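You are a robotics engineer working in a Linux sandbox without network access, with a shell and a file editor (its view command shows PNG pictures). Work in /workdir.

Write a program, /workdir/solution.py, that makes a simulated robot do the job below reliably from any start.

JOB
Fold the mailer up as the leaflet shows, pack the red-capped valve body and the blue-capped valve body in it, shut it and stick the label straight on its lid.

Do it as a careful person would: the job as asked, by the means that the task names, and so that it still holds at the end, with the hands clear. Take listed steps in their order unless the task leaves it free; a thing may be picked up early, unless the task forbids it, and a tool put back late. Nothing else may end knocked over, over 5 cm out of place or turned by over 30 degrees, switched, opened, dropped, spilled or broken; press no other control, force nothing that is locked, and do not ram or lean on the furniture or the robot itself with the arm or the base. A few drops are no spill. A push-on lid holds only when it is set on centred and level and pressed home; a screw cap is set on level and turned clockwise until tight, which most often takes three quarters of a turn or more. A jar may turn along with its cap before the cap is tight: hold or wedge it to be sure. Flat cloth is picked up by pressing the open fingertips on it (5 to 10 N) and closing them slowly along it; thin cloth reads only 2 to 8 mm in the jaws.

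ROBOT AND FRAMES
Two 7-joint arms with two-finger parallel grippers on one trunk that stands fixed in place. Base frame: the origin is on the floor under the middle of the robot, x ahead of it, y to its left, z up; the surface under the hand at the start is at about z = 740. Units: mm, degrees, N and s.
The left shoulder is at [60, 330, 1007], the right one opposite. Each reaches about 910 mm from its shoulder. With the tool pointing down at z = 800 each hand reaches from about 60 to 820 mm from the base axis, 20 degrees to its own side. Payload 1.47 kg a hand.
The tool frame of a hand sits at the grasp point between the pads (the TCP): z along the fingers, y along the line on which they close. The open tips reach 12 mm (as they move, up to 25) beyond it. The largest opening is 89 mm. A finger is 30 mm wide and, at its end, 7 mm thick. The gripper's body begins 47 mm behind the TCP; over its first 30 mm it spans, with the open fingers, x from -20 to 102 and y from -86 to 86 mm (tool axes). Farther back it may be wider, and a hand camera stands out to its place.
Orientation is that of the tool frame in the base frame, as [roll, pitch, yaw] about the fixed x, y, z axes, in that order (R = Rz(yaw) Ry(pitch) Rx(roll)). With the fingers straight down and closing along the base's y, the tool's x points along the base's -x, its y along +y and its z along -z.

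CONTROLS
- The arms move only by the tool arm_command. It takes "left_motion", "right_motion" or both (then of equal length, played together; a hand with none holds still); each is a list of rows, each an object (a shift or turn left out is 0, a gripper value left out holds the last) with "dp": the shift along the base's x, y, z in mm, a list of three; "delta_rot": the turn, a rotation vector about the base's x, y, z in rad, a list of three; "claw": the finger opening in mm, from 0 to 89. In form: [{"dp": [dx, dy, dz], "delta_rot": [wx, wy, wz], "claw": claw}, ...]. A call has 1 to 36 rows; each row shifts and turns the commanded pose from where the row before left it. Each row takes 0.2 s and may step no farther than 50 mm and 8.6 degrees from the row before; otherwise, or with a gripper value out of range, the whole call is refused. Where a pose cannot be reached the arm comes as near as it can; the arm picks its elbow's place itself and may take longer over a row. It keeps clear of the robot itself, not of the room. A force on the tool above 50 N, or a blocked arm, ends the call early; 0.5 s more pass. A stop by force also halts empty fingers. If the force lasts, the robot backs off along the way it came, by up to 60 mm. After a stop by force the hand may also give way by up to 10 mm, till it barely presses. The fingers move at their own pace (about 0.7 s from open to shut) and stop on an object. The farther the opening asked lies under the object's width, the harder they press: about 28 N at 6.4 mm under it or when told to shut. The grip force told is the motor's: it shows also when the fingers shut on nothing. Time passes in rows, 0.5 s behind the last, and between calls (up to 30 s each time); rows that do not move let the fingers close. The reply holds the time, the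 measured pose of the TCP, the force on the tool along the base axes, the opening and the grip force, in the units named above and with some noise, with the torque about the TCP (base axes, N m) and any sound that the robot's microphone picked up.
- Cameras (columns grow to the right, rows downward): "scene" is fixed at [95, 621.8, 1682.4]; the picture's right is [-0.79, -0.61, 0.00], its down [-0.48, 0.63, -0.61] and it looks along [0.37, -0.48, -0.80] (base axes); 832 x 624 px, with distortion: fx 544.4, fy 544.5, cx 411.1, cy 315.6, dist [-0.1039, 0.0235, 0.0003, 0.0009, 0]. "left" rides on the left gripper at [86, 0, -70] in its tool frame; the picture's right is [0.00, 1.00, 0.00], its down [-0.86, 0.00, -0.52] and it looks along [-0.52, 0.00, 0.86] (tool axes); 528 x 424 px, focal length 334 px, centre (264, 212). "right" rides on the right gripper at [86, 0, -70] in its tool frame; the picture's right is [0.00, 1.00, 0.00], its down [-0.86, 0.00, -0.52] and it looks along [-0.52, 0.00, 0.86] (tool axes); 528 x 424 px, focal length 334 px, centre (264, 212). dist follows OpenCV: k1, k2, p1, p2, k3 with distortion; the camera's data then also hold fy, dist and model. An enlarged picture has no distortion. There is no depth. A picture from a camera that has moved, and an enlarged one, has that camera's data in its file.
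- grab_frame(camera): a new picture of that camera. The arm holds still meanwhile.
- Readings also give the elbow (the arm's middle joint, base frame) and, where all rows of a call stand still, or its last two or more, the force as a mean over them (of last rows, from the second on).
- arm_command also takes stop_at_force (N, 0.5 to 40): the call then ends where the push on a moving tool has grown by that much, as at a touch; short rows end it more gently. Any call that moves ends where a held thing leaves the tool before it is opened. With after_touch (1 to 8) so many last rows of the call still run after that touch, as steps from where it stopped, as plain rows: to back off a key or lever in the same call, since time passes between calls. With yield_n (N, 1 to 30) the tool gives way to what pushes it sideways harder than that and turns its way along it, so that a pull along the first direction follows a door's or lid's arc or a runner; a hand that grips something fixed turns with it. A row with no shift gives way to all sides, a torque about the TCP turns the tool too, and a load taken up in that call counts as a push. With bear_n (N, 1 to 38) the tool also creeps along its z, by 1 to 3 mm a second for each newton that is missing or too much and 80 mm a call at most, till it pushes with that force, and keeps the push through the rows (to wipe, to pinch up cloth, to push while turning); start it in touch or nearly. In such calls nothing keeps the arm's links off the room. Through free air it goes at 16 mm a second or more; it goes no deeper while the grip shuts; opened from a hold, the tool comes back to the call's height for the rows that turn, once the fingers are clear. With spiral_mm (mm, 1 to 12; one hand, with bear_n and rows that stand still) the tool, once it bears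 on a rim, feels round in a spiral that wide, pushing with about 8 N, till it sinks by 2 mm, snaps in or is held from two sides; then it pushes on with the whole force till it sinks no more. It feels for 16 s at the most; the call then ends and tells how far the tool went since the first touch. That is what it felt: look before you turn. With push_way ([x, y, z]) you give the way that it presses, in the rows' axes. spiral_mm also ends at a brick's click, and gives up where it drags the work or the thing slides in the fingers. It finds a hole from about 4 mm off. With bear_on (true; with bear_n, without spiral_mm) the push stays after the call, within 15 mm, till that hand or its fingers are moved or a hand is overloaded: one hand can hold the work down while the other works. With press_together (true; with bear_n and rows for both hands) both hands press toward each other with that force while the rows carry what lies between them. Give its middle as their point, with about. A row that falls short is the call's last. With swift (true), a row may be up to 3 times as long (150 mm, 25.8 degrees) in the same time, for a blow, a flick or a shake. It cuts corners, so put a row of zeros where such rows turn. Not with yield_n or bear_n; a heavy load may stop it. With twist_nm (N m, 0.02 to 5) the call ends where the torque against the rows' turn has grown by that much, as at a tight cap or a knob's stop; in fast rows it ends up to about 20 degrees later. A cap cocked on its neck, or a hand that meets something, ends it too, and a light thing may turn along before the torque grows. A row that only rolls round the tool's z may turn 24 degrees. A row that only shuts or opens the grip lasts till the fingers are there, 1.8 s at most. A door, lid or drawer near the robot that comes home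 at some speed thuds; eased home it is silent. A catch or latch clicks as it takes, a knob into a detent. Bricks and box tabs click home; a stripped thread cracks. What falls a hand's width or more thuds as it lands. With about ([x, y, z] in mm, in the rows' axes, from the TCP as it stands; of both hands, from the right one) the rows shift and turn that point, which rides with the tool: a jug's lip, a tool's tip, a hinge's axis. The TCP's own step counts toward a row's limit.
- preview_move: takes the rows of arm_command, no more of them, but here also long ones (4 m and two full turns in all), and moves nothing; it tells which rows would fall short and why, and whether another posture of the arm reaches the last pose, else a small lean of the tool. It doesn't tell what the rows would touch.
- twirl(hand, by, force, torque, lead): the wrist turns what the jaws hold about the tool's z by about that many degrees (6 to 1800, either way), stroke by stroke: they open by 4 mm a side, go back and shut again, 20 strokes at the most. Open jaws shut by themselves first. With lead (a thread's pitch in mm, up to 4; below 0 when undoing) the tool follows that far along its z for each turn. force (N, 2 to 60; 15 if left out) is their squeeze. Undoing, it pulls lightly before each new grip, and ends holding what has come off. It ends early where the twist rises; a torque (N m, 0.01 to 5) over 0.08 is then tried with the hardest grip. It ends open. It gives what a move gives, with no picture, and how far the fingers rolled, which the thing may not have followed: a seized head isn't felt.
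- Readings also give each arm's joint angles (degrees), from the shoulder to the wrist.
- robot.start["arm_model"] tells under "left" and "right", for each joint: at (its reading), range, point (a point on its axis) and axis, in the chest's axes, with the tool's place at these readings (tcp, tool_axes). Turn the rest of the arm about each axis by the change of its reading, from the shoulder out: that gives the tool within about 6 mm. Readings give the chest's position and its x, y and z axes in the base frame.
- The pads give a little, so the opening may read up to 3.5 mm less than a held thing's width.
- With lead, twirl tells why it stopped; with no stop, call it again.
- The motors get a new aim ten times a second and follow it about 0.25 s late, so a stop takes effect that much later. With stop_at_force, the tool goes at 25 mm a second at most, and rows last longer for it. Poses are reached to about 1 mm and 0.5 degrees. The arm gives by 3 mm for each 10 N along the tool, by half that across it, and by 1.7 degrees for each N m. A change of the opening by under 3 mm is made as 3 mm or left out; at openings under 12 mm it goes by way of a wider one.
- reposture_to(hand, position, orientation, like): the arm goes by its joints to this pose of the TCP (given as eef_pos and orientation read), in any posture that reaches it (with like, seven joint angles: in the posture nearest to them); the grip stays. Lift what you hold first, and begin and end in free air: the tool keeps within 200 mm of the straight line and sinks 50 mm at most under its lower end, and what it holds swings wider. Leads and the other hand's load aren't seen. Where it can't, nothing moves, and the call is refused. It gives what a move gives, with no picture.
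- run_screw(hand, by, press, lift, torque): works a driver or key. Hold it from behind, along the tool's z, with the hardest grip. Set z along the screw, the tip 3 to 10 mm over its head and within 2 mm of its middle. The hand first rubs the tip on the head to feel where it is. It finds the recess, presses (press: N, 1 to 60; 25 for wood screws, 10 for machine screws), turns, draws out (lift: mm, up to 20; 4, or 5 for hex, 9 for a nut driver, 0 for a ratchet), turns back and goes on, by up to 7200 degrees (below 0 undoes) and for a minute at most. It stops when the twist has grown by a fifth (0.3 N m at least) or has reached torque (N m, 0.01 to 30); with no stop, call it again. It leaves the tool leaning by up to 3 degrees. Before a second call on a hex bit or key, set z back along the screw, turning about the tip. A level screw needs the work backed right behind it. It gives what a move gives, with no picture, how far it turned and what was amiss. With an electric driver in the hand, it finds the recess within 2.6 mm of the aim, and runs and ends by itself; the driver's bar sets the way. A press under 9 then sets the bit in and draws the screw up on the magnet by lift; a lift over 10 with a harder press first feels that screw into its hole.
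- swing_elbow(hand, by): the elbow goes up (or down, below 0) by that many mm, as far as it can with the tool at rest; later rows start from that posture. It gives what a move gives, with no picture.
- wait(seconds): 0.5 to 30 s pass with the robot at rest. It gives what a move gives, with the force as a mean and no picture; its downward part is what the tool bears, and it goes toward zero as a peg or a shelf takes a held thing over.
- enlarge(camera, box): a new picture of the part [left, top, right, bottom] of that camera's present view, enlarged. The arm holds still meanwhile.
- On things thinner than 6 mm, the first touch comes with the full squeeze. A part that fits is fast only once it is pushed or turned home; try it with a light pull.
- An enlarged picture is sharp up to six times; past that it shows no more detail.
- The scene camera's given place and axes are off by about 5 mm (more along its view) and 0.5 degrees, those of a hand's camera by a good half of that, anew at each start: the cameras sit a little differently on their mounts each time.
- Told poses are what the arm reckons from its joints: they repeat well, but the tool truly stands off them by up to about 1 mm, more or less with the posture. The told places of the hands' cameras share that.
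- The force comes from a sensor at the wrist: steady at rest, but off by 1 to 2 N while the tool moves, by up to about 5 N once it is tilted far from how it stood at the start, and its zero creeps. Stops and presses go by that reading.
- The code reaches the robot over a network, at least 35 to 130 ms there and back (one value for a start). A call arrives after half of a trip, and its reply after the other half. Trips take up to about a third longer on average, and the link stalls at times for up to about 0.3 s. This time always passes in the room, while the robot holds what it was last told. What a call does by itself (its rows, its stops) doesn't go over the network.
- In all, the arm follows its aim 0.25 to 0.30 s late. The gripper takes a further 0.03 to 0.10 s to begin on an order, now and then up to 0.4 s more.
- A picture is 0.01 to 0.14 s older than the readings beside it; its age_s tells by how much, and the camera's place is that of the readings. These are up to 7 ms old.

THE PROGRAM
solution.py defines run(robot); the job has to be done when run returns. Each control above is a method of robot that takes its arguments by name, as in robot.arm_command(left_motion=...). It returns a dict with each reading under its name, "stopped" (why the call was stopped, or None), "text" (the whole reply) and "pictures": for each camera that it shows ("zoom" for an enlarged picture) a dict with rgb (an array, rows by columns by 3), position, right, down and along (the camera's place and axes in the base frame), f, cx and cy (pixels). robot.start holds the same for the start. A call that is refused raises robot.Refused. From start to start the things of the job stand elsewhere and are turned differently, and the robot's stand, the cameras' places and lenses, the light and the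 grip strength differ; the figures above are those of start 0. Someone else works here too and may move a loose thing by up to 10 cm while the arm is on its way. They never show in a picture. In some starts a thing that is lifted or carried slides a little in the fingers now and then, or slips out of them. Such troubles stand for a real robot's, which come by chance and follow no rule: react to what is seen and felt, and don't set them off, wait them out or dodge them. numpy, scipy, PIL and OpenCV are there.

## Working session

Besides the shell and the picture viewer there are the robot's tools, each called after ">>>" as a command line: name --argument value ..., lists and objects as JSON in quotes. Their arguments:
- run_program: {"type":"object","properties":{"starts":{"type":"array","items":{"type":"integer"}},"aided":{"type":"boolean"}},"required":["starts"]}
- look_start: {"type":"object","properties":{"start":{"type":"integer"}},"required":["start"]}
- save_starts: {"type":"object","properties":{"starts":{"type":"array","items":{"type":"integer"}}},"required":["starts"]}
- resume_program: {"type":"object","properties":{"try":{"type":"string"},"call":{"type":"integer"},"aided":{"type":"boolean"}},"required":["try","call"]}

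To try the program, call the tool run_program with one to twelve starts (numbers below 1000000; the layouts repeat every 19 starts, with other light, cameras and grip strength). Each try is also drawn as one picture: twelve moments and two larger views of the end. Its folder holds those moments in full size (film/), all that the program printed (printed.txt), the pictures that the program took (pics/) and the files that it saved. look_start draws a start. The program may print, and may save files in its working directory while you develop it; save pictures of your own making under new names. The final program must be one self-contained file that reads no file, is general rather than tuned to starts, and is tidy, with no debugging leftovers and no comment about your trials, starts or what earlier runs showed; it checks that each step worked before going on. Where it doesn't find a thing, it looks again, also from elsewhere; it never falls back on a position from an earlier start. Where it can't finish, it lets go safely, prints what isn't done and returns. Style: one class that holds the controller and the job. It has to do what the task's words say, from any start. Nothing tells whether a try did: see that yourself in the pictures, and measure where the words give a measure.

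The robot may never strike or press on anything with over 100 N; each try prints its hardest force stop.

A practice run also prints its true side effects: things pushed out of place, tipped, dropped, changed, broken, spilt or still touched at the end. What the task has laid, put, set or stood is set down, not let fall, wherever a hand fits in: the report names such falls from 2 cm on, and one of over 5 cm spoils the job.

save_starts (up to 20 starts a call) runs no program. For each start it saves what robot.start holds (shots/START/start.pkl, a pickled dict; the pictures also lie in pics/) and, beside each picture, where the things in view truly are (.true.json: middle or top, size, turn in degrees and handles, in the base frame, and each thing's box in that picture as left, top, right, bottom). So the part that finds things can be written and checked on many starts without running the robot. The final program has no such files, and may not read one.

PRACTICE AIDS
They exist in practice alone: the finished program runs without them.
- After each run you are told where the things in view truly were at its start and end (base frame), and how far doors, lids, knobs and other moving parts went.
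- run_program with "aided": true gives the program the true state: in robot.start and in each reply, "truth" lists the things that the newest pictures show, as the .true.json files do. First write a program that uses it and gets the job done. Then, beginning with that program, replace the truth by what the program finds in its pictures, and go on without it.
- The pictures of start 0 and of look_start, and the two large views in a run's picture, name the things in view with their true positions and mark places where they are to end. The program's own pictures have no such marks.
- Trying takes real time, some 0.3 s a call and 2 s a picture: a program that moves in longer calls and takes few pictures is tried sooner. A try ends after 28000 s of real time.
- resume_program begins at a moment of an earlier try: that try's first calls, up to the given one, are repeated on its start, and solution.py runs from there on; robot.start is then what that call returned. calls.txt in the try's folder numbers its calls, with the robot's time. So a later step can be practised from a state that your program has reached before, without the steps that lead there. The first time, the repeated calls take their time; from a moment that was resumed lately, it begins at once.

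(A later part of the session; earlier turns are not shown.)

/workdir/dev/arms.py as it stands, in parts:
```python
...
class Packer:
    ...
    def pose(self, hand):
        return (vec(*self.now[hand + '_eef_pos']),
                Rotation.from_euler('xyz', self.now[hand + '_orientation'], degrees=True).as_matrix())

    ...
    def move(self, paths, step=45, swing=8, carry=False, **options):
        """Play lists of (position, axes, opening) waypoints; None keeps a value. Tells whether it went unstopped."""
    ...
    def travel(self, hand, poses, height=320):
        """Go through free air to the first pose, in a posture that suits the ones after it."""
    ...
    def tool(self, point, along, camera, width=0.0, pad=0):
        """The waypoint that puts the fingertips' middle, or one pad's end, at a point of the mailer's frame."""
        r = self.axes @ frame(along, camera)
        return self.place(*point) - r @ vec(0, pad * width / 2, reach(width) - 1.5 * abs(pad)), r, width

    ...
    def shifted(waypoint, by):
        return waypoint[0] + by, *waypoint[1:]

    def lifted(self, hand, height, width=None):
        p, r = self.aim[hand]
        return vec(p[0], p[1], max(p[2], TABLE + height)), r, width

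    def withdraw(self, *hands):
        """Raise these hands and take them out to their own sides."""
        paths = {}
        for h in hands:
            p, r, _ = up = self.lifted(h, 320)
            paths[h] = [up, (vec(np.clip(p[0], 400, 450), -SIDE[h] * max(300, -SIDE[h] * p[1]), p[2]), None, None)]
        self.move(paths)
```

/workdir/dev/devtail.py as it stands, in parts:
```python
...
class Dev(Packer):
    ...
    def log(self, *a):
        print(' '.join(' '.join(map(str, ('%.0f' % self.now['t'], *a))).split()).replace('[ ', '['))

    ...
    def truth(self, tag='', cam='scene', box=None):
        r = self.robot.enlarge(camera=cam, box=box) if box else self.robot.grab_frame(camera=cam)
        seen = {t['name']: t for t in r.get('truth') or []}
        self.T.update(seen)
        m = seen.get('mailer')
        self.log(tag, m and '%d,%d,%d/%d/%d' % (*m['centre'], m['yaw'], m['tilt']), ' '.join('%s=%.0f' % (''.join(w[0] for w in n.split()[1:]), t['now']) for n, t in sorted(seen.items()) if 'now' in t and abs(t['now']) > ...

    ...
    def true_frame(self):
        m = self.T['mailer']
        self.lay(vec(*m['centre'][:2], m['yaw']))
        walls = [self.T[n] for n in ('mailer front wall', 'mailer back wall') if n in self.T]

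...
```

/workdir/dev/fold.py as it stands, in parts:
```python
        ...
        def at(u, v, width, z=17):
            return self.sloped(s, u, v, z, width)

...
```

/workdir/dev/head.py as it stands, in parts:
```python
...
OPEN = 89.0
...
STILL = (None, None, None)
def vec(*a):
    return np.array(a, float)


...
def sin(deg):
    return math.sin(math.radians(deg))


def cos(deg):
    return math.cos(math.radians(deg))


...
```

>>> run_program --starts '[16,10,12,13]' --aided true

```text
start 16: the program ran to its end; ended at 114 s after 82 calls; force stops 0; side effects: none; picture: runs/062_start16/film.png
truly, at the start (base frame, mm): mailer middle [519.0, 94.0, 741.0], turned 173.0 degrees; red-capped valve body middle [316.0, 402.0, 767.0], turned -33.0 degrees; mailer inside top [519.0, 91.0, 743.0], turned 173.0 degrees; blue-capped valve body middle [519.0, 336.0, 767.0], turned -143.0 degrees; label middle [340.0, -405.0, 815.0], turned -113.0 degrees; mailer lid middle [500.0, -71.0, 741.0], turned to -0.0 degrees (shut 90.0, open 0.0); mailer tuck flap middle [490.0, -149.0, 741.0], turned to -0.0 degrees (shut 90.0, open 0.0); mailer right lid wing middle [377.0, -54.0, 741.0], turned to 0.0 degrees (shut 90.0, open 0.0); mailer back wall middle [509.0, 11.0, 741.0], turned to -0.0 degrees (shut 90.0, open 0.0); mailer right back ear middle [385.0, 28.0, 741.0], turned to 0.0 degrees (shut 90.0, open 0.0); mailer left lid wing middle [623.0, -84.0, 741.0], turned to 0.0 degrees (shut 90.0, open 0.0); leaflet middle [772.0, 394.0, 873.0], turned -88.0 degrees; mailer left back ear middle [634.0, -2.0, 741.0], turned to 0.0 degrees (shut 90.0, open 0.0); mailer right front ear middle [405.0, 191.0, 741.0], turned to -0.0 degrees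 (shut 90.0, open 0.0); mailer right outer wall middle [374.0, 112.0, 741.0], turned to -0.0 degrees (shut 90.0, open 0.0); mailer front wall middle [529.0, 178.0, 741.0], turned to -0.0 degrees (shut 90.0, open 0.0)
truly, at the end (base frame, mm): mailer middle [504.0, 89.0, 742.0], turned -172.0 degrees; red-capped valve body middle [303.0, 422.0, 767.0], turned -39.0 degrees; mailer inside top [505.0, 85.0, 743.0], turned -172.0 degrees; blue-capped valve body middle [524.0, 441.0, 767.0], turned -143.0 degrees; label middle [340.0, -405.0, 815.0], turned -113.0 degrees; mailer back wall middle [516.0, 6.0, 741.0], turned to 0.0 degrees (shut 90.0, open 0.0); mailer lid middle [528.0, -75.0, 742.0], turned to 0.0 degrees (shut 90.0, open 0.0); mailer right back ear middle [392.0, -10.0, 742.0], turned to 0.8 degrees (shut 90.0, open 0.0); mailer left back ear middle [640.0, 25.0, 742.0], turned to 0.7 degrees (shut 90.0, open 0.0); mailer front wall middle [493.0, 172.0, 742.0], turned to 0.2 degrees (shut 90.0, open 0.0); mailer right outer wall middle [360.0, 69.0, 742.0], turned to 0.0 degrees (shut 90.0, open 0.0); mailer right lid wing middle [405.0, -91.0, 742.0], turned to 0.5 degrees (shut 90.0, open 0.0); mailer left outer wall middle [649.0, 110.0, 742.0], turned to 0.0 degrees (shut 90.0, open 0.0); mailer left lid wing middle [650.0, -56.0, 742.0], turned to 0.4 degrees (shut 90.0, open 0.0); mailer tuck flap middle [539.0, -153.0, 742.0], turned to 0.0 degrees (shut 90.0, open 0.0); mailer right front ear middle [369.0, 154.0, 742.0], turned to 0.0 degrees (shut 90.0, open 0.0)
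truly, parts that move: mailer lid turns from 90 (shut) to 0 (open) degrees: -0 at the start, -0 to -0 on the way, 0 at the end; mailer tuck flap turns from 90 (shut) to 0 (open) degrees: -0 at the start, -0 to -0 on the way, 0 at the end; mailer right lid wing turns from 90 (shut) to 0 (open) degrees: 0 at the start, 0 to 0.5 on the way, 0.5 at the end; mailer back wall turns from 90 (shut) to 0 (open) degrees: -0 at the start, -0 to -0 on the way, 0 at the end; mailer right back ear turns from 90 (shut) to 0 (open) degrees: 0 at the start, 0 to 0.8 on the way, 0.8 at the end; mailer left lid wing turns from 90 (shut) to 0 (open) degrees: 0 at the start, 0 to 0.4 on the way, 0.4 at the end; mailer left back ear turns from 90 (shut) to 0 (open) degrees: 0 at the start, 0 to 0.7 on the way, 0.7 at the end; mailer right front ear turns from 90 (shut) to 0 (open) degrees: -0 at the start, -0 to -0 on the way, 0 at the end
e left [518.8 93.8 -186.8] 0.94 [0.8 0.3 0.5 0.1 -0.1 0. ] true [519. 94. 173.]
39 calibrate right [520.3 94.3 -186.6] 0.93 [0.2 2.5 2.6 0. 0.4 0. ] true [519. 94. 173.]
42 spot label [342. -404.6 -112.9] 0.99 true [340. -405. -113.]
42 spot red valve [322.6 412. -32.7] 0.93 true [322.3 411.6 -33. ]
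42 spot blue valve [526.2 326.2 -142.6] 1.0 true [525.9 326.8 -143. ]
42 spot leaflet [676.7 389.5 -87.8] 0.51 true [772. 394. -88.]
42 edge 458 0.02 0.009
42 place front wall [497.1 60. -114.3] room 40.0
42 route [418.7 17.1 -150.5] room 20.0
42 place back wall [355. 58.8 -110. ] room 44.0
42 route [426.1 59.4 -112.2] room 38.0
42 place sides [430. 62.1 -96. ] room 108.0
42 route [392.5 60.5 -103. ] room 138.0
42 valve room [52.9 -25.1]
42 park blue valve [530. 430.]
48 spot blue valve [526.1 327. -142.8] 0.7 true [525.9 326.8 -143. ]
50 spot blue valve [525.6 324.8 -143. ] 0.53 true [525.9 326.8 -143. ]
53 blue valve l [21.3 -229.9 31.9] F [-0.8 0. 0. ] w 30.9
57 put l [28.7 -334.6 31.8] F [-0.3 -0. -2.4] w 30.9
59 spot blue valve [531. 431.8 -143.1] 0.66 true [530.9 431.8 -143. ]
62 place front wall [497.1 60. -114.3] room 40.0
62 route [418.7 17.1 -150.5] room 20.0
62 place back wall [355. 58.8 -110. ] room 44.0
62 route [426.1 59.4 -112.2] room 38.0
62 place sides [430. 62.1 -96. ] room 108.0
62 route [392.5 60.5 -103. ] room 138.0
62 valve room [52.9 78.2]
62 park red valve [310. 430.]
67 spot red valve [321.7 412.9 -33.4] 0.79 true [322.3 411.6 -33. ]
68 spot red valve [363.2 368.2 -36.5] 0.63 true [364.9 367.2 -37. ]
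70 spot red valve [376.7 353.8 -39.1] 0.62 true [377.2 353.9 -39. ]
75 spot red valve [377.2 355.1 -38.7] 0.69 true [377.2 353.9 -39. ]
76 spot red valve [377.1 353.7 -39. ] 0.56 true [377.2 353.9 -39. ]
79 red valve l [172. -241.6 32.4] F [-0.3 -0.2 0.3] w 30.4
83 put l [247.3 -309.5 32.6] F [0.1 -0.4 -2.6] w 30.4
86 spot red valve [309.8 431.2 -39. ] 0.71 true [310.2 430.9 -39. ]
88 place front wall [497.1 60. -114.3] room 40.0
88 route [418.7 17.1 -150.5] room 20.0
88 place back wall [355. 58.8 -110. ] room 44.0
88 route [426.1 59.4 -112.2] room 38.0
88 place sides [430. 62.1 -96. ] room 108.0
88 route [392.5 60.5 -103. ] room 138.0
88 valve room [75.5 78.2]
94 match [518.9 94.4 -186.7] 0.85 was [520.3 94.3 -186.6] true [519. 94. 173.]
108 match [503.1 63.9 -113.7] 0.02 was [497.1 60. -114.3] true [504. 89. -172.]
114 match [500.4 69. -115.3] 0.03 was [497.1 60. -114.3] true [504. 89. -172.]
TROUBLE the mailer does not look as it should

start 10: the program ran to its end; ended at 173 s after 103 calls; force stops 0; side effects: none; picture: runs/062_start10/film.png
truly, at the start (base frame, mm): mailer middle [394.0, 180.0, 741.0], turned -95.0 degrees; red-capped valve body middle [640.0, 285.0, 767.0], turned -14.0 degrees; mailer inside top [398.0, 179.0, 743.0], turned -95.0 degrees; blue-capped valve body middle [579.0, 443.0, 767.0], turned -90.0 degrees; label middle [641.0, -265.0, 815.0], turned -73.0 degrees; mailer left inner wall middle [416.0, 405.0, 741.0], turned to 0.0 degrees (shut 90.0, open 0.0); mailer left wall top middle [412.0, 366.0, 741.0], turned to 0.0 degrees (shut 90.0, open 0.0); mailer left outer wall middle [408.0, 325.0, 741.0], turned to -0.0 degrees (shut 90.0, open 0.0); mailer left back ear middle [488.0, 297.0, 741.0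], turned to 0.0 degrees (shut 90.0, open 0.0); mailer left lid wing middle [570.0, 288.0, 741.0], turned to 0.0 degrees (shut 90.0, open 0.0); mailer right inner wall middle [373.0, -46.0, 741.0], turned to 0.0 degrees (shut 90.0, open 0.0); mailer left front ear middle [324.0, 312.0, 741.0], turned to -0.0 degrees (shut 90.0, open 0.0); mailer right wall top middle [376.0, -6.0, 741.0], turned to 0.0 degrees (shut 90.0, open 0.0); mailer right outer wall middle [380.0, 34.0, 741.0], turned to -0.0 degrees (shut 90.0, open 0.0); mailer right back ear middle [464.0, 47.0, 741.0], turned to 0.0 degrees (shut 90.0, open 0.0); mailer right front ear middle [300.0, 63.0, 741.0], turned to -0.0 degrees (shut 90.0, open 0.0)
truly, at the end (base frame, mm): mailer middle [440.0, 77.0, 741.0], turned -93.0 degrees; red-capped valve body middle [658.0, 341.0, 767.0], turned -14.0 degrees; mailer inside top [444.0, 76.0, 743.0], turned -93.0 degrees; blue-capped valve body middle [579.0, 443.0, 767.0], turned -90.0 degrees; label middle [641.0, -265.0, 815.0], turned -73.0 degrees; mailer left inner wall middle [452.0, 303.0, 742.0], turned to -0.0 degrees (shut 90.0, open 0.0); mailer left wall top middle [450.0, 263.0, 742.0], turned to -0.1 degrees (shut 90.0, open 0.0); mailer left outer wall middle [448.0, 222.0, 742.0], turned to 0.1 degrees (shut 90.0, open 0.0); mailer right inner wall middle [427.0, -150.0, 742.0], turned to 0.0 degrees (shut 90.0, open 0.0); mailer left front ear middle [365.0, 206.0, 742.0], turned to 0.0 degrees (shut 90.0, open 0.0); mailer left back ear middle [529.0, 197.0, 742.0], turned to 0.0 degrees (shut 90.0, open 0.0); mailer right wall top middle [430.0, -110.0, 742.0], turned to -0.0 degrees (shut 90.0, open 0.0); label feeder middle [686.0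, -251.0, 777.0], turned -73.0 degrees; mailer left lid wing middle [611.0, 191.0, 742.0], turned to 0.0 degrees (shut 90.0, open 0.0); mailer right outer wall middle [432.0, -69.0, 742.0], turned to 0.0 degrees (shut 90.0, open 0.0); mailer right back ear middle [515.0, -53.0, 742.0], turned to 0.5 degrees (shut 90.0, open 0.0)
truly, parts that move: mailer left inner wall turns from 90 (shut) to 0 (open) degrees: 0 at the start, -0.1 to 0 on the way, -0 at the end; mailer left wall top turns from 90 (shut) to 0 (open) degrees: 0 at the start, -0.1 to 0 on the way, -0.1 at the end; mailer left outer wall turns from 90 (shut) to 0 (open) degrees: -0 at the start, -0 to 0.2 on the way, 0.1 at the end; mailer left back ear turns from 90 (shut) to 0 (open) degrees: 0 at the start, 0 to 0 on the way, 0 at the end; mailer left lid wing turns from 90 (shut) to 0 (open) degrees: 0 at the start, 0 to 0 on the way, 0 at the end; mailer right inner wall turns from 90 (shut) to 0 (open) degrees: 0 at the start, 0 to 0 on the way, 0 at the end; mailer left front ear turns from 90 (shut) to 0 (open) degrees: -0 at the start, -0 to -0 on the way, 0 at the end; mailer right wall top turns from 90 (shut) to 0 (open) degrees: 0 at the start, 0 to 0 on the way, -0 at the end
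alve [642. 294. -14.4] 0.66 true [642.8 296.2 -14. ]
54 red valve l [-137.1 234.8 32. ] F [-0.1 0.8 0.3] w 30.8
58 put l [-194.8 248.3 32.2] F [0. 0. -2.1] w 30.8
61 spot red valve [661.1 352.7 -14.2] 0.89 true [660.8 352.2 -14. ]
64 place front wall [440. 70. -94.] room 42.0
64 route [417.6 124.8 -94.7] room 22.0
64 place back wall [410. 64. -95.] room 43.0
64 route [425. 67. -94.5] room 52.0
64 place sides [430. 62.1 -96. ] room 88.0
64 route [420. 63.1 -95.5] room 152.0
64 valve room [81.3 103.3]
69 match [394.1 180.3 -95.5] 0.68 was [395.2 179.6 -95.4] true [394. 180. -95.]
83 match [431.9 87.5 -96. ] 0.11 was [440. 70. -94.] true [424. 117. -94.]
83 match [425.4 116.8 -93.8] 0.95 was [425. 117.5 -94. ] true [424. 117. -94.]
87 place front wall [440. 70. -94.] room 42.0
87 route [432.7 93.4 -94. ] room 18.0
87 place back wall [410. 64. -95.] room 43.0
87 route [425. 67. -94.5] room 52.0
87 place sides [430. 62.1 -96. ] room 88.0
87 route [420. 63.1 -95.5] room 152.0
87 valve room [94.5 103.3]
94 match [424.3 117.4 -93.9] 0.67 was [425.4 116.8 -93.8] true [424. 117. -94.]
107 match [436. 91.8 -93.1] 0.93 was [440. 70. -94.] true [435. 93. -93.]
109 place front wall [440. 70. -94.] room 42.0
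109 route [438. 80.9 -93.5] room 29.0
109 place back wall [410. 64. -95.] room 43.0
109 route [425. 67. -94.5] room 52.0
109 place sides [430. 62.1 -96. ] room 88.0
109 route [420. 63.1 -95.5] room 152.0
109 valve room [94.5 103.3]
114 match [435.1 92.9 -93.2] 0.68 was [436. 91.8 -93.1] true [435. 93. -93.]
126 match [438.8 82. -92.8] 0.91 was [440. 70. -94.] true [438. 83. -93.]
130 place front wall [440. 70. -94.] room 42.0
130 route [439.4 76. -93.4] room 36.0
130 place back wall [410. 64. -95.] room 43.0
130 route [425. 67. -94.5] room 52.0
130 place sides [430. 62.1 -96. ] room 88.0
130 route [420. 63.1 -95.5] room 152.0
130 valve room [94.5 103.3]
135 match [438.3 83.1 -93. ] 0.68 was [438.8 82. -92.8] true [438. 83. -93.]
148 match [439.9 77.9 -93. ] 0.9 was [440. 70. -94.] true [439. 78. -93.]
151 place front wall [440. 70. -94.] room 42.0
151 route [440. 74. -93.5] room 40.0
151 place back wall [410. 64. -95.] room 43.0
151 route [425. 67. -94.5] room 52.0
151 place sides [430. 62.1 -96. ] room 88.0
151 route [420. 63.1 -95.5] room 152.0
151 valve room [94.5 103.3]
156 match [439.2 78.6 -93.2] 0.69 was [439.9 77.9 -93. ] true [439. 78. -93.]
170 match [441. 76.2 -93.1] 0.89 was [440. 70. -94.] true [440. 77. -93.]
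TROUBLE there is no room to fold the mailer

start 12: the program ran to its end; ended at 113 s after 73 calls; force stops 0; side effects: none; picture: runs/062_start12/film.png
truly, at the start (base frame, mm): mailer middle [552.0, 5.0, 741.0], turned -50.0 degrees; red-capped valve body middle [660.0, 279.0, 767.0], turned 125.0 degrees; mailer inside top [555.0, 8.0, 743.0], turned -50.0 degrees; blue-capped valve body middle [417.0, 263.0, 767.0], turned 13.0 degrees; label middle [435.0, -315.0, 815.0], turned -74.0 degrees; mailer left inner wall middle [406.0, 178.0, 741.0], turned to 0.0 degrees (shut 90.0, open 0.0); mailer left wall top middle [431.0, 148.0, 741.0], turned to 0.0 degrees (shut 90.0, open 0.0); mailer left outer wall middle [458.0, 117.0, 741.0], turned to -0.0 degrees (shut 90.0, open 0.0); mailer left back ear middle [534.0, 154.0, 741.0], turned to 0.0 degrees (shut 90.0, open 0.0); mailer left front ear middle [408.0, 48.0, 741.0], turned to -0.0 degrees (shut 90.0, open 0.0); mailer left lid wing middle [598.0, 206.0, 741.0], turned to 0.0 degrees (shut 90.0, open 0.0); mailer back wall middle [616.0, 59.0, 741.0], turned to -0.0 degrees (shut 90.0, open 0.0); label feeder middle [481.0, -302.0, 777.0], turned -74.0 degrees; mailer front wall middle [488.0, -49.0, 741.0], turned to -0.0 degrees (shut 90.0, open 0.0); mailer lid middle [679.0, 113.0, 741.0], turned to -0.0 degrees (shut 90.0, open 0.0); mailer right front ear middle [570.0, -144.0, 741.0], turned to -0.0 degrees (shut 90.0, open 0.0)
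truly, at the end (base frame, mm): mailer middle [535.0, 26.0, 741.0], turned -55.0 degrees; red-capped valve body middle [720.0, 338.0, 767.0], turned 125.0 degrees; mailer inside top [539.0, 28.0, 743.0], turned -55.0 degrees; blue-capped valve body middle [415.0, 479.0, 767.0], turned 13.0 degrees; label middle [435.0, -315.0, 815.0], turned -74.0 degrees; mailer back wall middle [604.0, 75.0, 741.0], turned to -0.0 degrees (shut 90.0, open 0.0); mailer front wall middle [467.0, -22.0, 742.0], turned to 0.1 degrees (shut 90.0, open 0.0); mailer left outer wall middle [451.0, 145.0, 742.0], turned to 0.1 degrees (shut 90.0, open 0.0); mailer left back ear middle [530.0, 176.0, 742.0], turned to 0.3 degrees (shut 90.0, open 0.0); mailer left front ear middle [396.0, 80.0, 742.0], turned to 0.0 degrees (shut 90.0, open 0.0); mailer right outer wall middle [620.0, -93.0, 742.0], turned to 0.0 degrees (shut 90.0, open 0.0); mailer right back ear middle [675.0, -28.0, 742.0], turned to 0.0 degrees (shut 90.0, open 0.0); mailer right front ear middle [541.0, -124.0, 742.0], turned to 0.0 degrees (shut 90.0, open 0.0); mailer lid middle [671.0, 123.0, 742.0], turned to 0.0 degrees (shut 90.0, open 0.0); mailer left inner wall middle [404.0, 211.0, 742.0], turned to -0.0 degrees (shut 90.0, open 0.0); mailer left wall top middle [427.0, 178.0, 742.0], turned to -0.0 degrees (shut 90.0, open 0.0)
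truly, parts that move: mailer left inner wall turns from 90 (shut) to 0 (open) degrees: 0 at the start, 0 to 0 on the way, -0 at the end; mailer left wall top turns from 90 (shut) to 0 (open) degrees: 0 at the start, 0 to 0 on the way, -0 at the end; mailer left outer wall turns from 90 (shut) to 0 (open) degrees: -0 at the start, -0 to 0.1 on the way, 0.1 at the end; mailer left back ear turns from 90 (shut) to 0 (open) degrees: 0 at the start, 0 to 0.3 on the way, 0.3 at the end; mailer left front ear turns from 90 (shut) to 0 (open) degrees: -0 at the start, -0 to -0 on the way, 0 at the end; mailer left lid wing turns from 90 (shut) to 0 (open) degrees: 0 at the start, 0 to 0 on the way, 0 at the end; mailer back wall turns from 90 (shut) to 0 (open) degrees: -0 at the start, -0 to -0 on the way, -0 at the end; mailer front wall turns from 90 (shut) to 0 (open) degrees: -0 at the start, -0 to 0.1 on the way, 0.1 at the end
14 spot mailer [552.5 4.1 -50.2] 0.58 true [552. 5. -50.]
26 calibrate left [553.1 5.7 -49.9] 0.9 [-2.2 1.1 8.3 0.1 -0. -0. ] true [552. 5. -50.]
41 calibrate right [552.2 5. -50. ] 0.9 [-1.2 -1.1 3.5 -0.1 -0.1 0. ] true [552. 5. -50.]
46 spot label [436. -315.8 -74.5] 1.0 true [435. -315. -74.]
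46 spot red valve [651.1 272.6 126.3] 0.95 true [650.6 272.4 125. ]
46 spot blue valve [415.6 274.9 13.4] 0.8 true [414.4 274.2 13. ]
46 spot leaflet [845.3 326.9 -83.9] 0.87
46 edge 332 0.476 0.012
46 place front wall [520. 60. -108.7] room 42.0
46 route [536.1 62.5 -79.4] room 30.0
46 place back wall [385. 58.8 -107.5] room 77.0
46 route [452.5 59.4 -108.1] room 44.0
46 place sides [430. 109.3 -96. ] room 44.0
46 route [407.5 84.1 -101.8] room 78.0
46 valve room [16.2 -78.4]
46 park blue valve [411.9 490. ]
52 spot blue valve [415.5 275.5 12.4] 0.84 true [414.4 274.2 13. ]
54 spot blue valve [415. 273.8 13.3] 0.56 true [414.4 274.2 13. ]
56 blue valve l [-294.1 68. 32. ] F [0.4 0.5 0.1] w 30.7
62 put l [-461.9 204.5 32. ] F [-0.2 0.3 -2.4] w 30.7
64 spot blue valve [413.1 491.5 12.7] 0.81 true [412.4 490.2 13. ]
66 place front wall [520. 60. -108.7] room 42.0
66 route [536.1 62.5 -79.4] room 30.0
66 place back wall [385. 58.8 -107.5] room 77.0
66 route [452.5 59.4 -108.1] room 44.0
66 place sides [430. 109.3 -96. ] room 44.0
66 route [407.5 84.1 -101.8] room 78.0
66 valve room [16.2 78.3]
66 park red valve [710.1 330. ]
72 spot red valve [650.6 273.8 125. ] 0.68 true [650.6 272.4 125. ]
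73 spot red valve [650. 271.5 124.9] 0.51 true [650.6 272.4 125. ]
76 red valve l [-141. 246. 32.2] F [-0.3 0.1 0.1] w 30.7
80 put l [-147.6 329.8 32.4] F [-0.1 0.1 -1.8] w 30.7
83 spot red valve [710.4 332.8 125. ] 0.66 true [710.6 331.4 125. ]
86 place front wall [520. 60. -108.7] room 42.0
86 route [536.1 62.5 -79.4] room 30.0
86 place back wall [385. 58.8 -107.5] room 77.0
86 route [452.5 59.4 -108.1] room 44.0
86 place sides [430. 109.3 -96. ] room 44.0
86 route [407.5 84.1 -101.8] room 78.0
86 valve room [79.3 78.3]
92 match [551.9 3.3 -50.1] 0.88 was [552.2 5. -50. ] true [552. 5. -50.]
100 stopped in row 3 (right hand): the held thing left the tool; the commanded pose is now the measured one
107 match [509.4 36.5 -107. ] 0.05 was [520. 60. -108.7] true [535. 26. -55.]
113 match [514.2 48. -109.7] 0.03 was [520. 60. -108.7] true [535. 26. -55.]
TROUBLE the mailer does not look as it should

start 13: the program ran to its end; ended at 79 s after 60 calls; force stops 1, the hardest at 50 N; side effects: fo box is still touched; picture: runs/062_start13/film.png
truly, at the start (base frame, mm): mailer middle [360.0, -38.0, 741.0], turned -115.0 degrees; red-capped valve body middle [324.0, 338.0, 767.0], turned 155.0 degrees; mailer inside top [364.0, -40.0, 743.0], turned -115.0 degrees; blue-capped valve body middle [398.0, 478.0, 767.0], turned 72.0 degrees; label middle [328.0, -341.0, 815.0], turned -68.0 degrees; mailer left inner wall middle [456.0, 167.0, 741.0], turned to 0.0 degrees (shut 90.0, open 0.0); mailer left wall top middle [439.0, 131.0, 741.0], turned to 0.0 degrees (shut 90.0, open 0.0); mailer back wall middle [436.0, -74.0, 741.0], turned to -0.0 degrees (shut 90.0, open 0.0); mailer left outer wall middle [422.0, 94.0, 741.0], turned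 to -0.0 degrees (shut 90.0, open 0.0); mailer left front ear middle [338.0, 110.0, 741.0], turned to -0.0 degrees (shut 90.0, open 0.0); mailer lid middle [511.0, -109.0, 741.0], turned to -0.0 degrees (shut 90.0, open 0.0); mailer right back ear middle [382.0, -187.0, 741.0], turned to 0.0 degrees (shut 90.0, open 0.0); mailer right lid wing middle [457.0, -220.0, 741.0], turned to 0.0 degrees (shut 90.0, open 0.0); mailer tuck flap middle [582.0, -142.0, 741.0], turned to -0.0 degrees (shut 90.0, open 0.0); mailer left back ear middle [488.0, 41.0, 741.0], turned to 0.0 degrees (shut 90.0, open 0.0); mailer left lid wing middle [562.0, 4.0, 741.0], turned to 0.0 degrees (shut 90.0, open 0.0)
truly, at the end (base frame, mm): mailer middle [363.0, -1.0, 741.0], turned -116.0 degrees; red-capped valve body middle [263.0, 309.0, 767.0], turned 158.0 degrees; mailer inside top [367.0, -3.0, 743.0], turned -116.0 degrees; blue-capped valve body middle [398.0, 478.0, 767.0], turned 72.0 degrees; label middle [328.0, -341.0, 815.0], turned -68.0 degrees; mailer back wall middle [439.0, -38.0, 741.0], turned to 0.0 degrees (shut 90.0, open 0.0); mailer front wall middle [288.0, 35.0, 742.0], turned to 0.1 degrees (shut 90.0, open 0.0); mailer left back ear middle [492.0, 76.0, 742.0], turned to 0.5 degrees (shut 90.0, open 0.0); mailer left outer wall middle [427.0, 130.0, 742.0], turned to 0.1 degrees (shut 90.0, open 0.0); mailer lid middle [513.0, -74.0, 742.0], turned to 0.0 degrees (shut 90.0, open 0.0); mailer left front ear middle [344.0, 147.0, 742.0], turned to 0.0 degrees (shut 90.0, open 0.0); mailer right back ear middle [383.0, -150.0, 742.0], turned to 0.4 degrees (shut 90.0, open 0.0); mailer right outer wall middle [300.0, -133.0, 742.0], turned to 0.0 degrees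 (shut 90.0, open 0.0); mailer left wall top middle [444.0, 167.0, 742.0], turned to -0.1 degrees (shut 90.0, open 0.0); mailer right front ear middle [235.0, -79.0, 742.0], turned to 0.0 degrees (shut 90.0, open 0.0); mailer left lid wing middle [566.0, 39.0, 742.0], turned to 0.2 degrees (shut 90.0, open 0.0)
truly, parts that move: mailer left inner wall turns from 90 (shut) to 0 (open) degrees: 0 at the start, 0 to 0 on the way, 0 at the end; mailer left wall top turns from 90 (shut) to 0 (open) degrees: 0 at the start, -0.1 to 0 on the way, -0.1 at the end; mailer back wall turns from 90 (shut) to 0 (open) degrees: -0 at the start, -0 to -0 on the way, 0 at the end; mailer left outer wall turns from 90 (shut) to 0 (open) degrees: -0 at the start, -0 to 0.1 on the way, 0.1 at the end; mailer left front ear turns from 90 (shut) to 0 (open) degrees: -0 at the start, -0 to -0 on the way, 0 at the end; mailer lid turns from 90 (shut) to 0 (open) degrees: -0 at the start, -0 to -0 on the way, 0 at the end; mailer right back ear turns from 90 (shut) to 0 (open) degrees: 0 at the start, 0 to 0.4 on the way, 0.4 at the end; mailer right lid wing turns from 90 (shut) to 0 (open) degrees: 0 at the start, 0 to 0 on the way, 0 at the end
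14 spot mailer [359.5 -43.4 -114.7] 0.61 true [360. -38. -115.]
26 calibrate left [360.7 -38.7 -115. ] 0.9 [-0.7 2.8 3.6 0. 0.1 -0. ] true [360. -38. -115.]
38 calibrate right [359.7 -39.5 -115.2] 0.88 [-0.1 3.1 -0.4 -0.1 -0.1 0. ] true [360. -38. -115.]
42 spot label [327.6 -340.8 -68.3] 1.0 true [328. -341. -68.]
42 spot red valve [320.1 327. 155.3] 0.99 true [319.1 327.6 155. ]
42 spot blue valve [387.7 480.7 71.9] 1.0 true [387.1 481.6 72. ]
42 spot leaflet [621.8 439.7 -84.5] 0.29 true [660. 463. -84.]
42 edge 356 0.022 0.009
42 place front wall [360. 0. -117.2] room 43.0
42 route [359.8 40.3 -117.2] room 14.0
42 place back wall [345. 11.8 -110. ] room 40.0
42 route [352.5 5.9 -113.6] room 40.0
42 place sides [430. 97.5 -96. ] room 47.0
42 route [387.5 54.6 -103. ] room 42.0
42 valve room [28.3 76.7]
42 park red valve [300. 460.]
48 spot red valve [318.8 326.7 155.2] 0.82 true [319.1 327.6 155. ]
49 spot red valve [275.3 288. 152.8] 0.45 true [273.8 287.8 153. ]
51 spot red valve [247.6 263.9 154.4] 0.45 true [247.1 265.6 155. ]
55 spot red valve [247.8 265.5 155. ] 1.0 true [247.1 265.6 155. ]
55 travel left -21 [52.7 -60.9 -17.5 142.9 -15.3 96.6 -57.8]
59 spot red valve [247.4 265. 154.6] 0.84 true [247.1 265.6 155. ]
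61 spot red valve [247.8 263.1 154.5] 0.56 true [247.1 265.6 155. ]
64 red valve l [-226.3 -230.3 32.5] F [0.1 0. 0.3] w 30.3
65 stopped in row 6 (left hand): the held thing left the tool; the commanded pose is now the measured one
68 spot red valve [259.1 299.3 158.6] 0.93 true [258.7 298.3 158. ]
71 place front wall [360. 0. -117.2] room 43.0
71 route [359.8 40.3 -117.2] room 14.0
71 place back wall [345. 11.8 -110. ] room 40.0
71 route [352.5 5.9 -113.6] room 40.0
71 place sides [430. 97.5 -96. ] room 47.0
71 route [387.5 54.6 -103. ] room 42.0
71 valve room [86.1 76.7]
74 match [359. -41.2 -115.5] 0.84 was [359.7 -39.5 -115.2] true [360. -38. -115.]
79 stopped in row 7 (right hand): the force on the tool passed its limit at 50 N (the readings are from after the stop); the commande
TROUBLE force
```

```bash
cd /workdir; tail -8 runs/062_start13/calls.txt | cut -c1-260; cat > dev/e6.py <<'E'


def run(robot):
  b = Dev(robot); b.quiet = True; b.note = lambda: b.now['stopped'] and b.log(b.now['stopped'])
  def st():
      b.truth = Dev.truth.__get__(b); l = b.log; b.log = lambda *a: None; b.truth('', 'right'); b.log = l; b.true_frame(); return b.at['mailer']
  b.true_frame(); b.withdraw('left'); sign = 1
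  for force, step, width, lean, cam in ((12, 12, OPEN, 0, Y), (12, 3, OPEN, 0, Y), (3, 8, OPEN, 0, Y), (25, 8, OPEN, 0, Y), (8, 8, 0, 0, Y), (8, 8, 60, 25, Y), (8, 8, 60, 25, X), (8, 8, 60, -25, X), (8, 8, OPEN, 0, X)):
    hold = b.tool((0, 84, 10), vec(0, sin(lean), -cos(lean)) * (1, -1, 1), cam, width, 0 if cam is Y or not lean else np.sign(lean))
    b.travel('right', [b.shifted(hold, 130 * Z), hold], height=100)
    p0 = st()
    b.move({'right': hold}); b.move({'right': [STILL] * 8}, bear_n=force)
    h0 = b.pose('right')[0]
    b.move({'right': b.shifted((*b.aim['right'], None), -40 * sign * Y)}, step=step, bear_n=force)
    f = b.force('right'); h1 = b.pose('right')[0]
    b.move({'right': b.lifted('right', 150)}); sign = -sign
    b.log(force, step, width, lean, cam, 'hand', h1 - h0, 'card', st() - p0, 'F', f)
E
dev/b e6.py
```

```text
53 68.6 s grab_frame
54 70.9 s arm_command
55 72.7 s reposture_to
56 74.1 s arm_command
57 74.2 s grab_frame
58 75.5 s arm_command
59 77.2 s arm_command
60 79.0 s arm_command
```

>>> run_program --starts '[18]' --aided true

```text
start 18: the program ran to its end; ended at 103 s after 74 calls; force stops 1, the hardest at 50 N; side effects: none; picture: runs/063_start18/film.png
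truly, at the start (base frame, mm): mailer middle [368.0, -31.0, 741.0], turned -89.0 degrees; red-capped valve body middle [390.0, 453.0, 767.0], turned -5.0 degrees; mailer inside top [372.0, -31.0, 743.0], turned -89.0 degrees; blue-capped valve body middle [645.0, 328.0, 767.0], turned -21.0 degrees; label middle [651.0, -379.0, 815.0], turned -72.0 degrees; mailer right back ear middle [453.0, -154.0, 741.0], turned to 0.0 degrees (shut 90.0, open 0.0); mailer back wall middle [452.0, -28.0, 741.0], turned to -0.0 degrees (shut 90.0, open 0.0); mailer right lid wing middle [536.0, -150.0, 741.0], turned to 0.0 degrees (shut 90.0, open 0.0); mailer right outer wall middle [371.0, -177.0, 741.0], turned to -0.0 degrees (shut 90.0, open 0.0); mailer lid middle [534.0, -26.0, 741.0], turned to -0.0 degrees (shut 90.0, open 0.0); mailer right wall top middle [373.0, -217.0, 741.0], turned to 0.0 degrees (shut 90.0, open 0.0); mailer right inner wall middle [374.0, -257.0, 741.0], turned to 0.0 degrees (shut 90.0, open 0.0); mailer right front ear middle [289.0, -158.0, 741.0], turned to -0.0 degrees (shut 90.0, open 0.0); mailer front wall middle [284.0, -33.0, 741.0], turned to -0.0 degrees (shut 90.0, open 0.0); mailer tuck flap middle [613.0, -24.0, 741.0], turned to -0.0 degrees (shut 90.0, open 0.0); mailer left back ear middle [447.0, 97.0, 741.0], turned to 0.0 degrees (shut 90.0, open 0.0)
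truly, at the end (base frame, mm): mailer middle [382.0, -54.0, 742.0], turned -91.0 degrees; red-capped valve body middle [390.0, 453.0, 767.0], turned -5.0 degrees; mailer inside top [386.0, -54.0, 743.0], turned -91.0 degrees; blue-capped valve body middle [645.0, 328.0, 767.0], turned -21.0 degrees; label middle [651.0, -379.0, 815.0], turned -72.0 degrees; mailer back wall middle [466.0, -55.0, 742.0], turned to -0.0 degrees (shut 90.0, open 0.0); mailer lid middle [549.0, -56.0, 742.0], turned to 0.0 degrees (shut 90.0, open 0.0); mailer right back ear middle [463.0, -180.0, 742.0], turned to 1.3 degrees (shut 90.0, open 0.0); mailer right lid wing middle [546.0, -180.0, 742.0], turned to 0.7 degrees (shut 90.0, open 0.0); mailer left back ear middle [466.0, 71.0, 742.0], turned to 0.8 degrees (shut 90.0, open 0.0); mailer right outer wall middle [381.0, -200.0, 742.0], turned to 0.0 degrees (shut 90.0, open 0.0); mailer tuck flap middle [627.0, -56.0, 742.0], turned to 0.2 degrees (shut 90.0, open 0.0); mailer left lid wing middle [548.0, 69.0, 742.0], turned to 0.4 degrees (shut 90.0, open 0.0); mailer front wall middle [298.0, -53.0, 742.0], turned to 0.1 degrees (shut 90.0, open 0.0); mailer left outer wall middle [384.0, 92.0, 742.0], turned to 0.0 degrees (shut 90.0, open 0.0); mailer right front ear middle [299.0, -178.0, 742.0], turned to 0.2 degrees (shut 90.0, open 0.0)
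truly, parts that move: mailer right back ear turns from 90 (shut) to 0 (open) degrees: 0 at the start, 0 to 1.3 on the way, 1.3 at the end; mailer back wall turns from 90 (shut) to 0 (open) degrees: -0 at the start, -0 to 0.1 on the way, -0 at the end; mailer right lid wing turns from 90 (shut) to 0 (open) degrees: 0 at the start, 0 to 0.7 on the way, 0.7 at the end; mailer right outer wall turns from 90 (shut) to 0 (open) degrees: -0 at the start, -0 to 0.4 on the way, 0 at the end; mailer lid turns from 90 (shut) to 0 (open) degrees: -0 at the start, -0.1 to 0.1 on the way, 0 at the end; mailer right wall top turns from 90 (shut) to 0 (open) degrees: 0 at the start, 0 to 0 on the way, 0 at the end; mailer right inner wall turns from 90 (shut) to 0 (open) degrees: 0 at the start, 0 to 0 on the way, 0 at the end; mailer right front ear turns from 90 (shut) to 0 (open) degrees: -0 at the start, -0 to 0.2 on the way, 0.2 at the end
14 12 12 89.0 0 [0. 1. 0.] hand [1.6 -36.5 -0.4] card [2. -21. 0.] F [-0.6 3.5 11. ]
25 12 3 89.0 0 [0. 1. 0.] hand [2.6 38. -0.4] card [3. 28. 0.] F [0.5 -4.4 9.8]
34 3 8 89.0 0 [0. 1. 0.] hand [0.3 -40.1 0.1] card [2. -13. 0.] F [0.5 1.2 2.5]
41 stopped in row 4 (right hand): the force on the tool passed its limit at 50 N (the readings are from after the stop); the commanded pose is now the measured one
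42 25 8 89.0 0 [0. 1. 0.] hand [2.9 7.2 0. ] card [3. 6. 0.] F [-0.9 0. 3. ]
51 8 8 0 0 [0. 1. 0.] hand [0.7 -36.3 -0.1] card [2. -21. 0.] F [-1.2 4.2 10.8]
61 stopped in row 3 (right hand): the held thing left the tool; the commanded pose is now the measured one
62 8 8 60 25 [0. 1. 0.] hand [0.7 38. 0. ] card [1. 20. 1.] F [0.7 -2.7 7.5]
73 8 8 60 25 [1. 0. 0.] hand [-1.8 -36.3 -0.3] card [-19. -32. -2.] F [0.2 4.5 7.9]
73 travel right -289 [69.9 -8.7 -29. 145.7 -44.3 29.6 -175. ]
88 8 8 60 -25 [1. 0. 0.] hand [0.7 39.4 0.1] card [18. 32. 0.] F [-0.4 -4.7 9. ]
103 8 8 89.0 0 [1. 0. 0.] hand [0.5 -36.4 -0.4] card [2. -22. -1.] F [-0.2 3.5 7.7]
```

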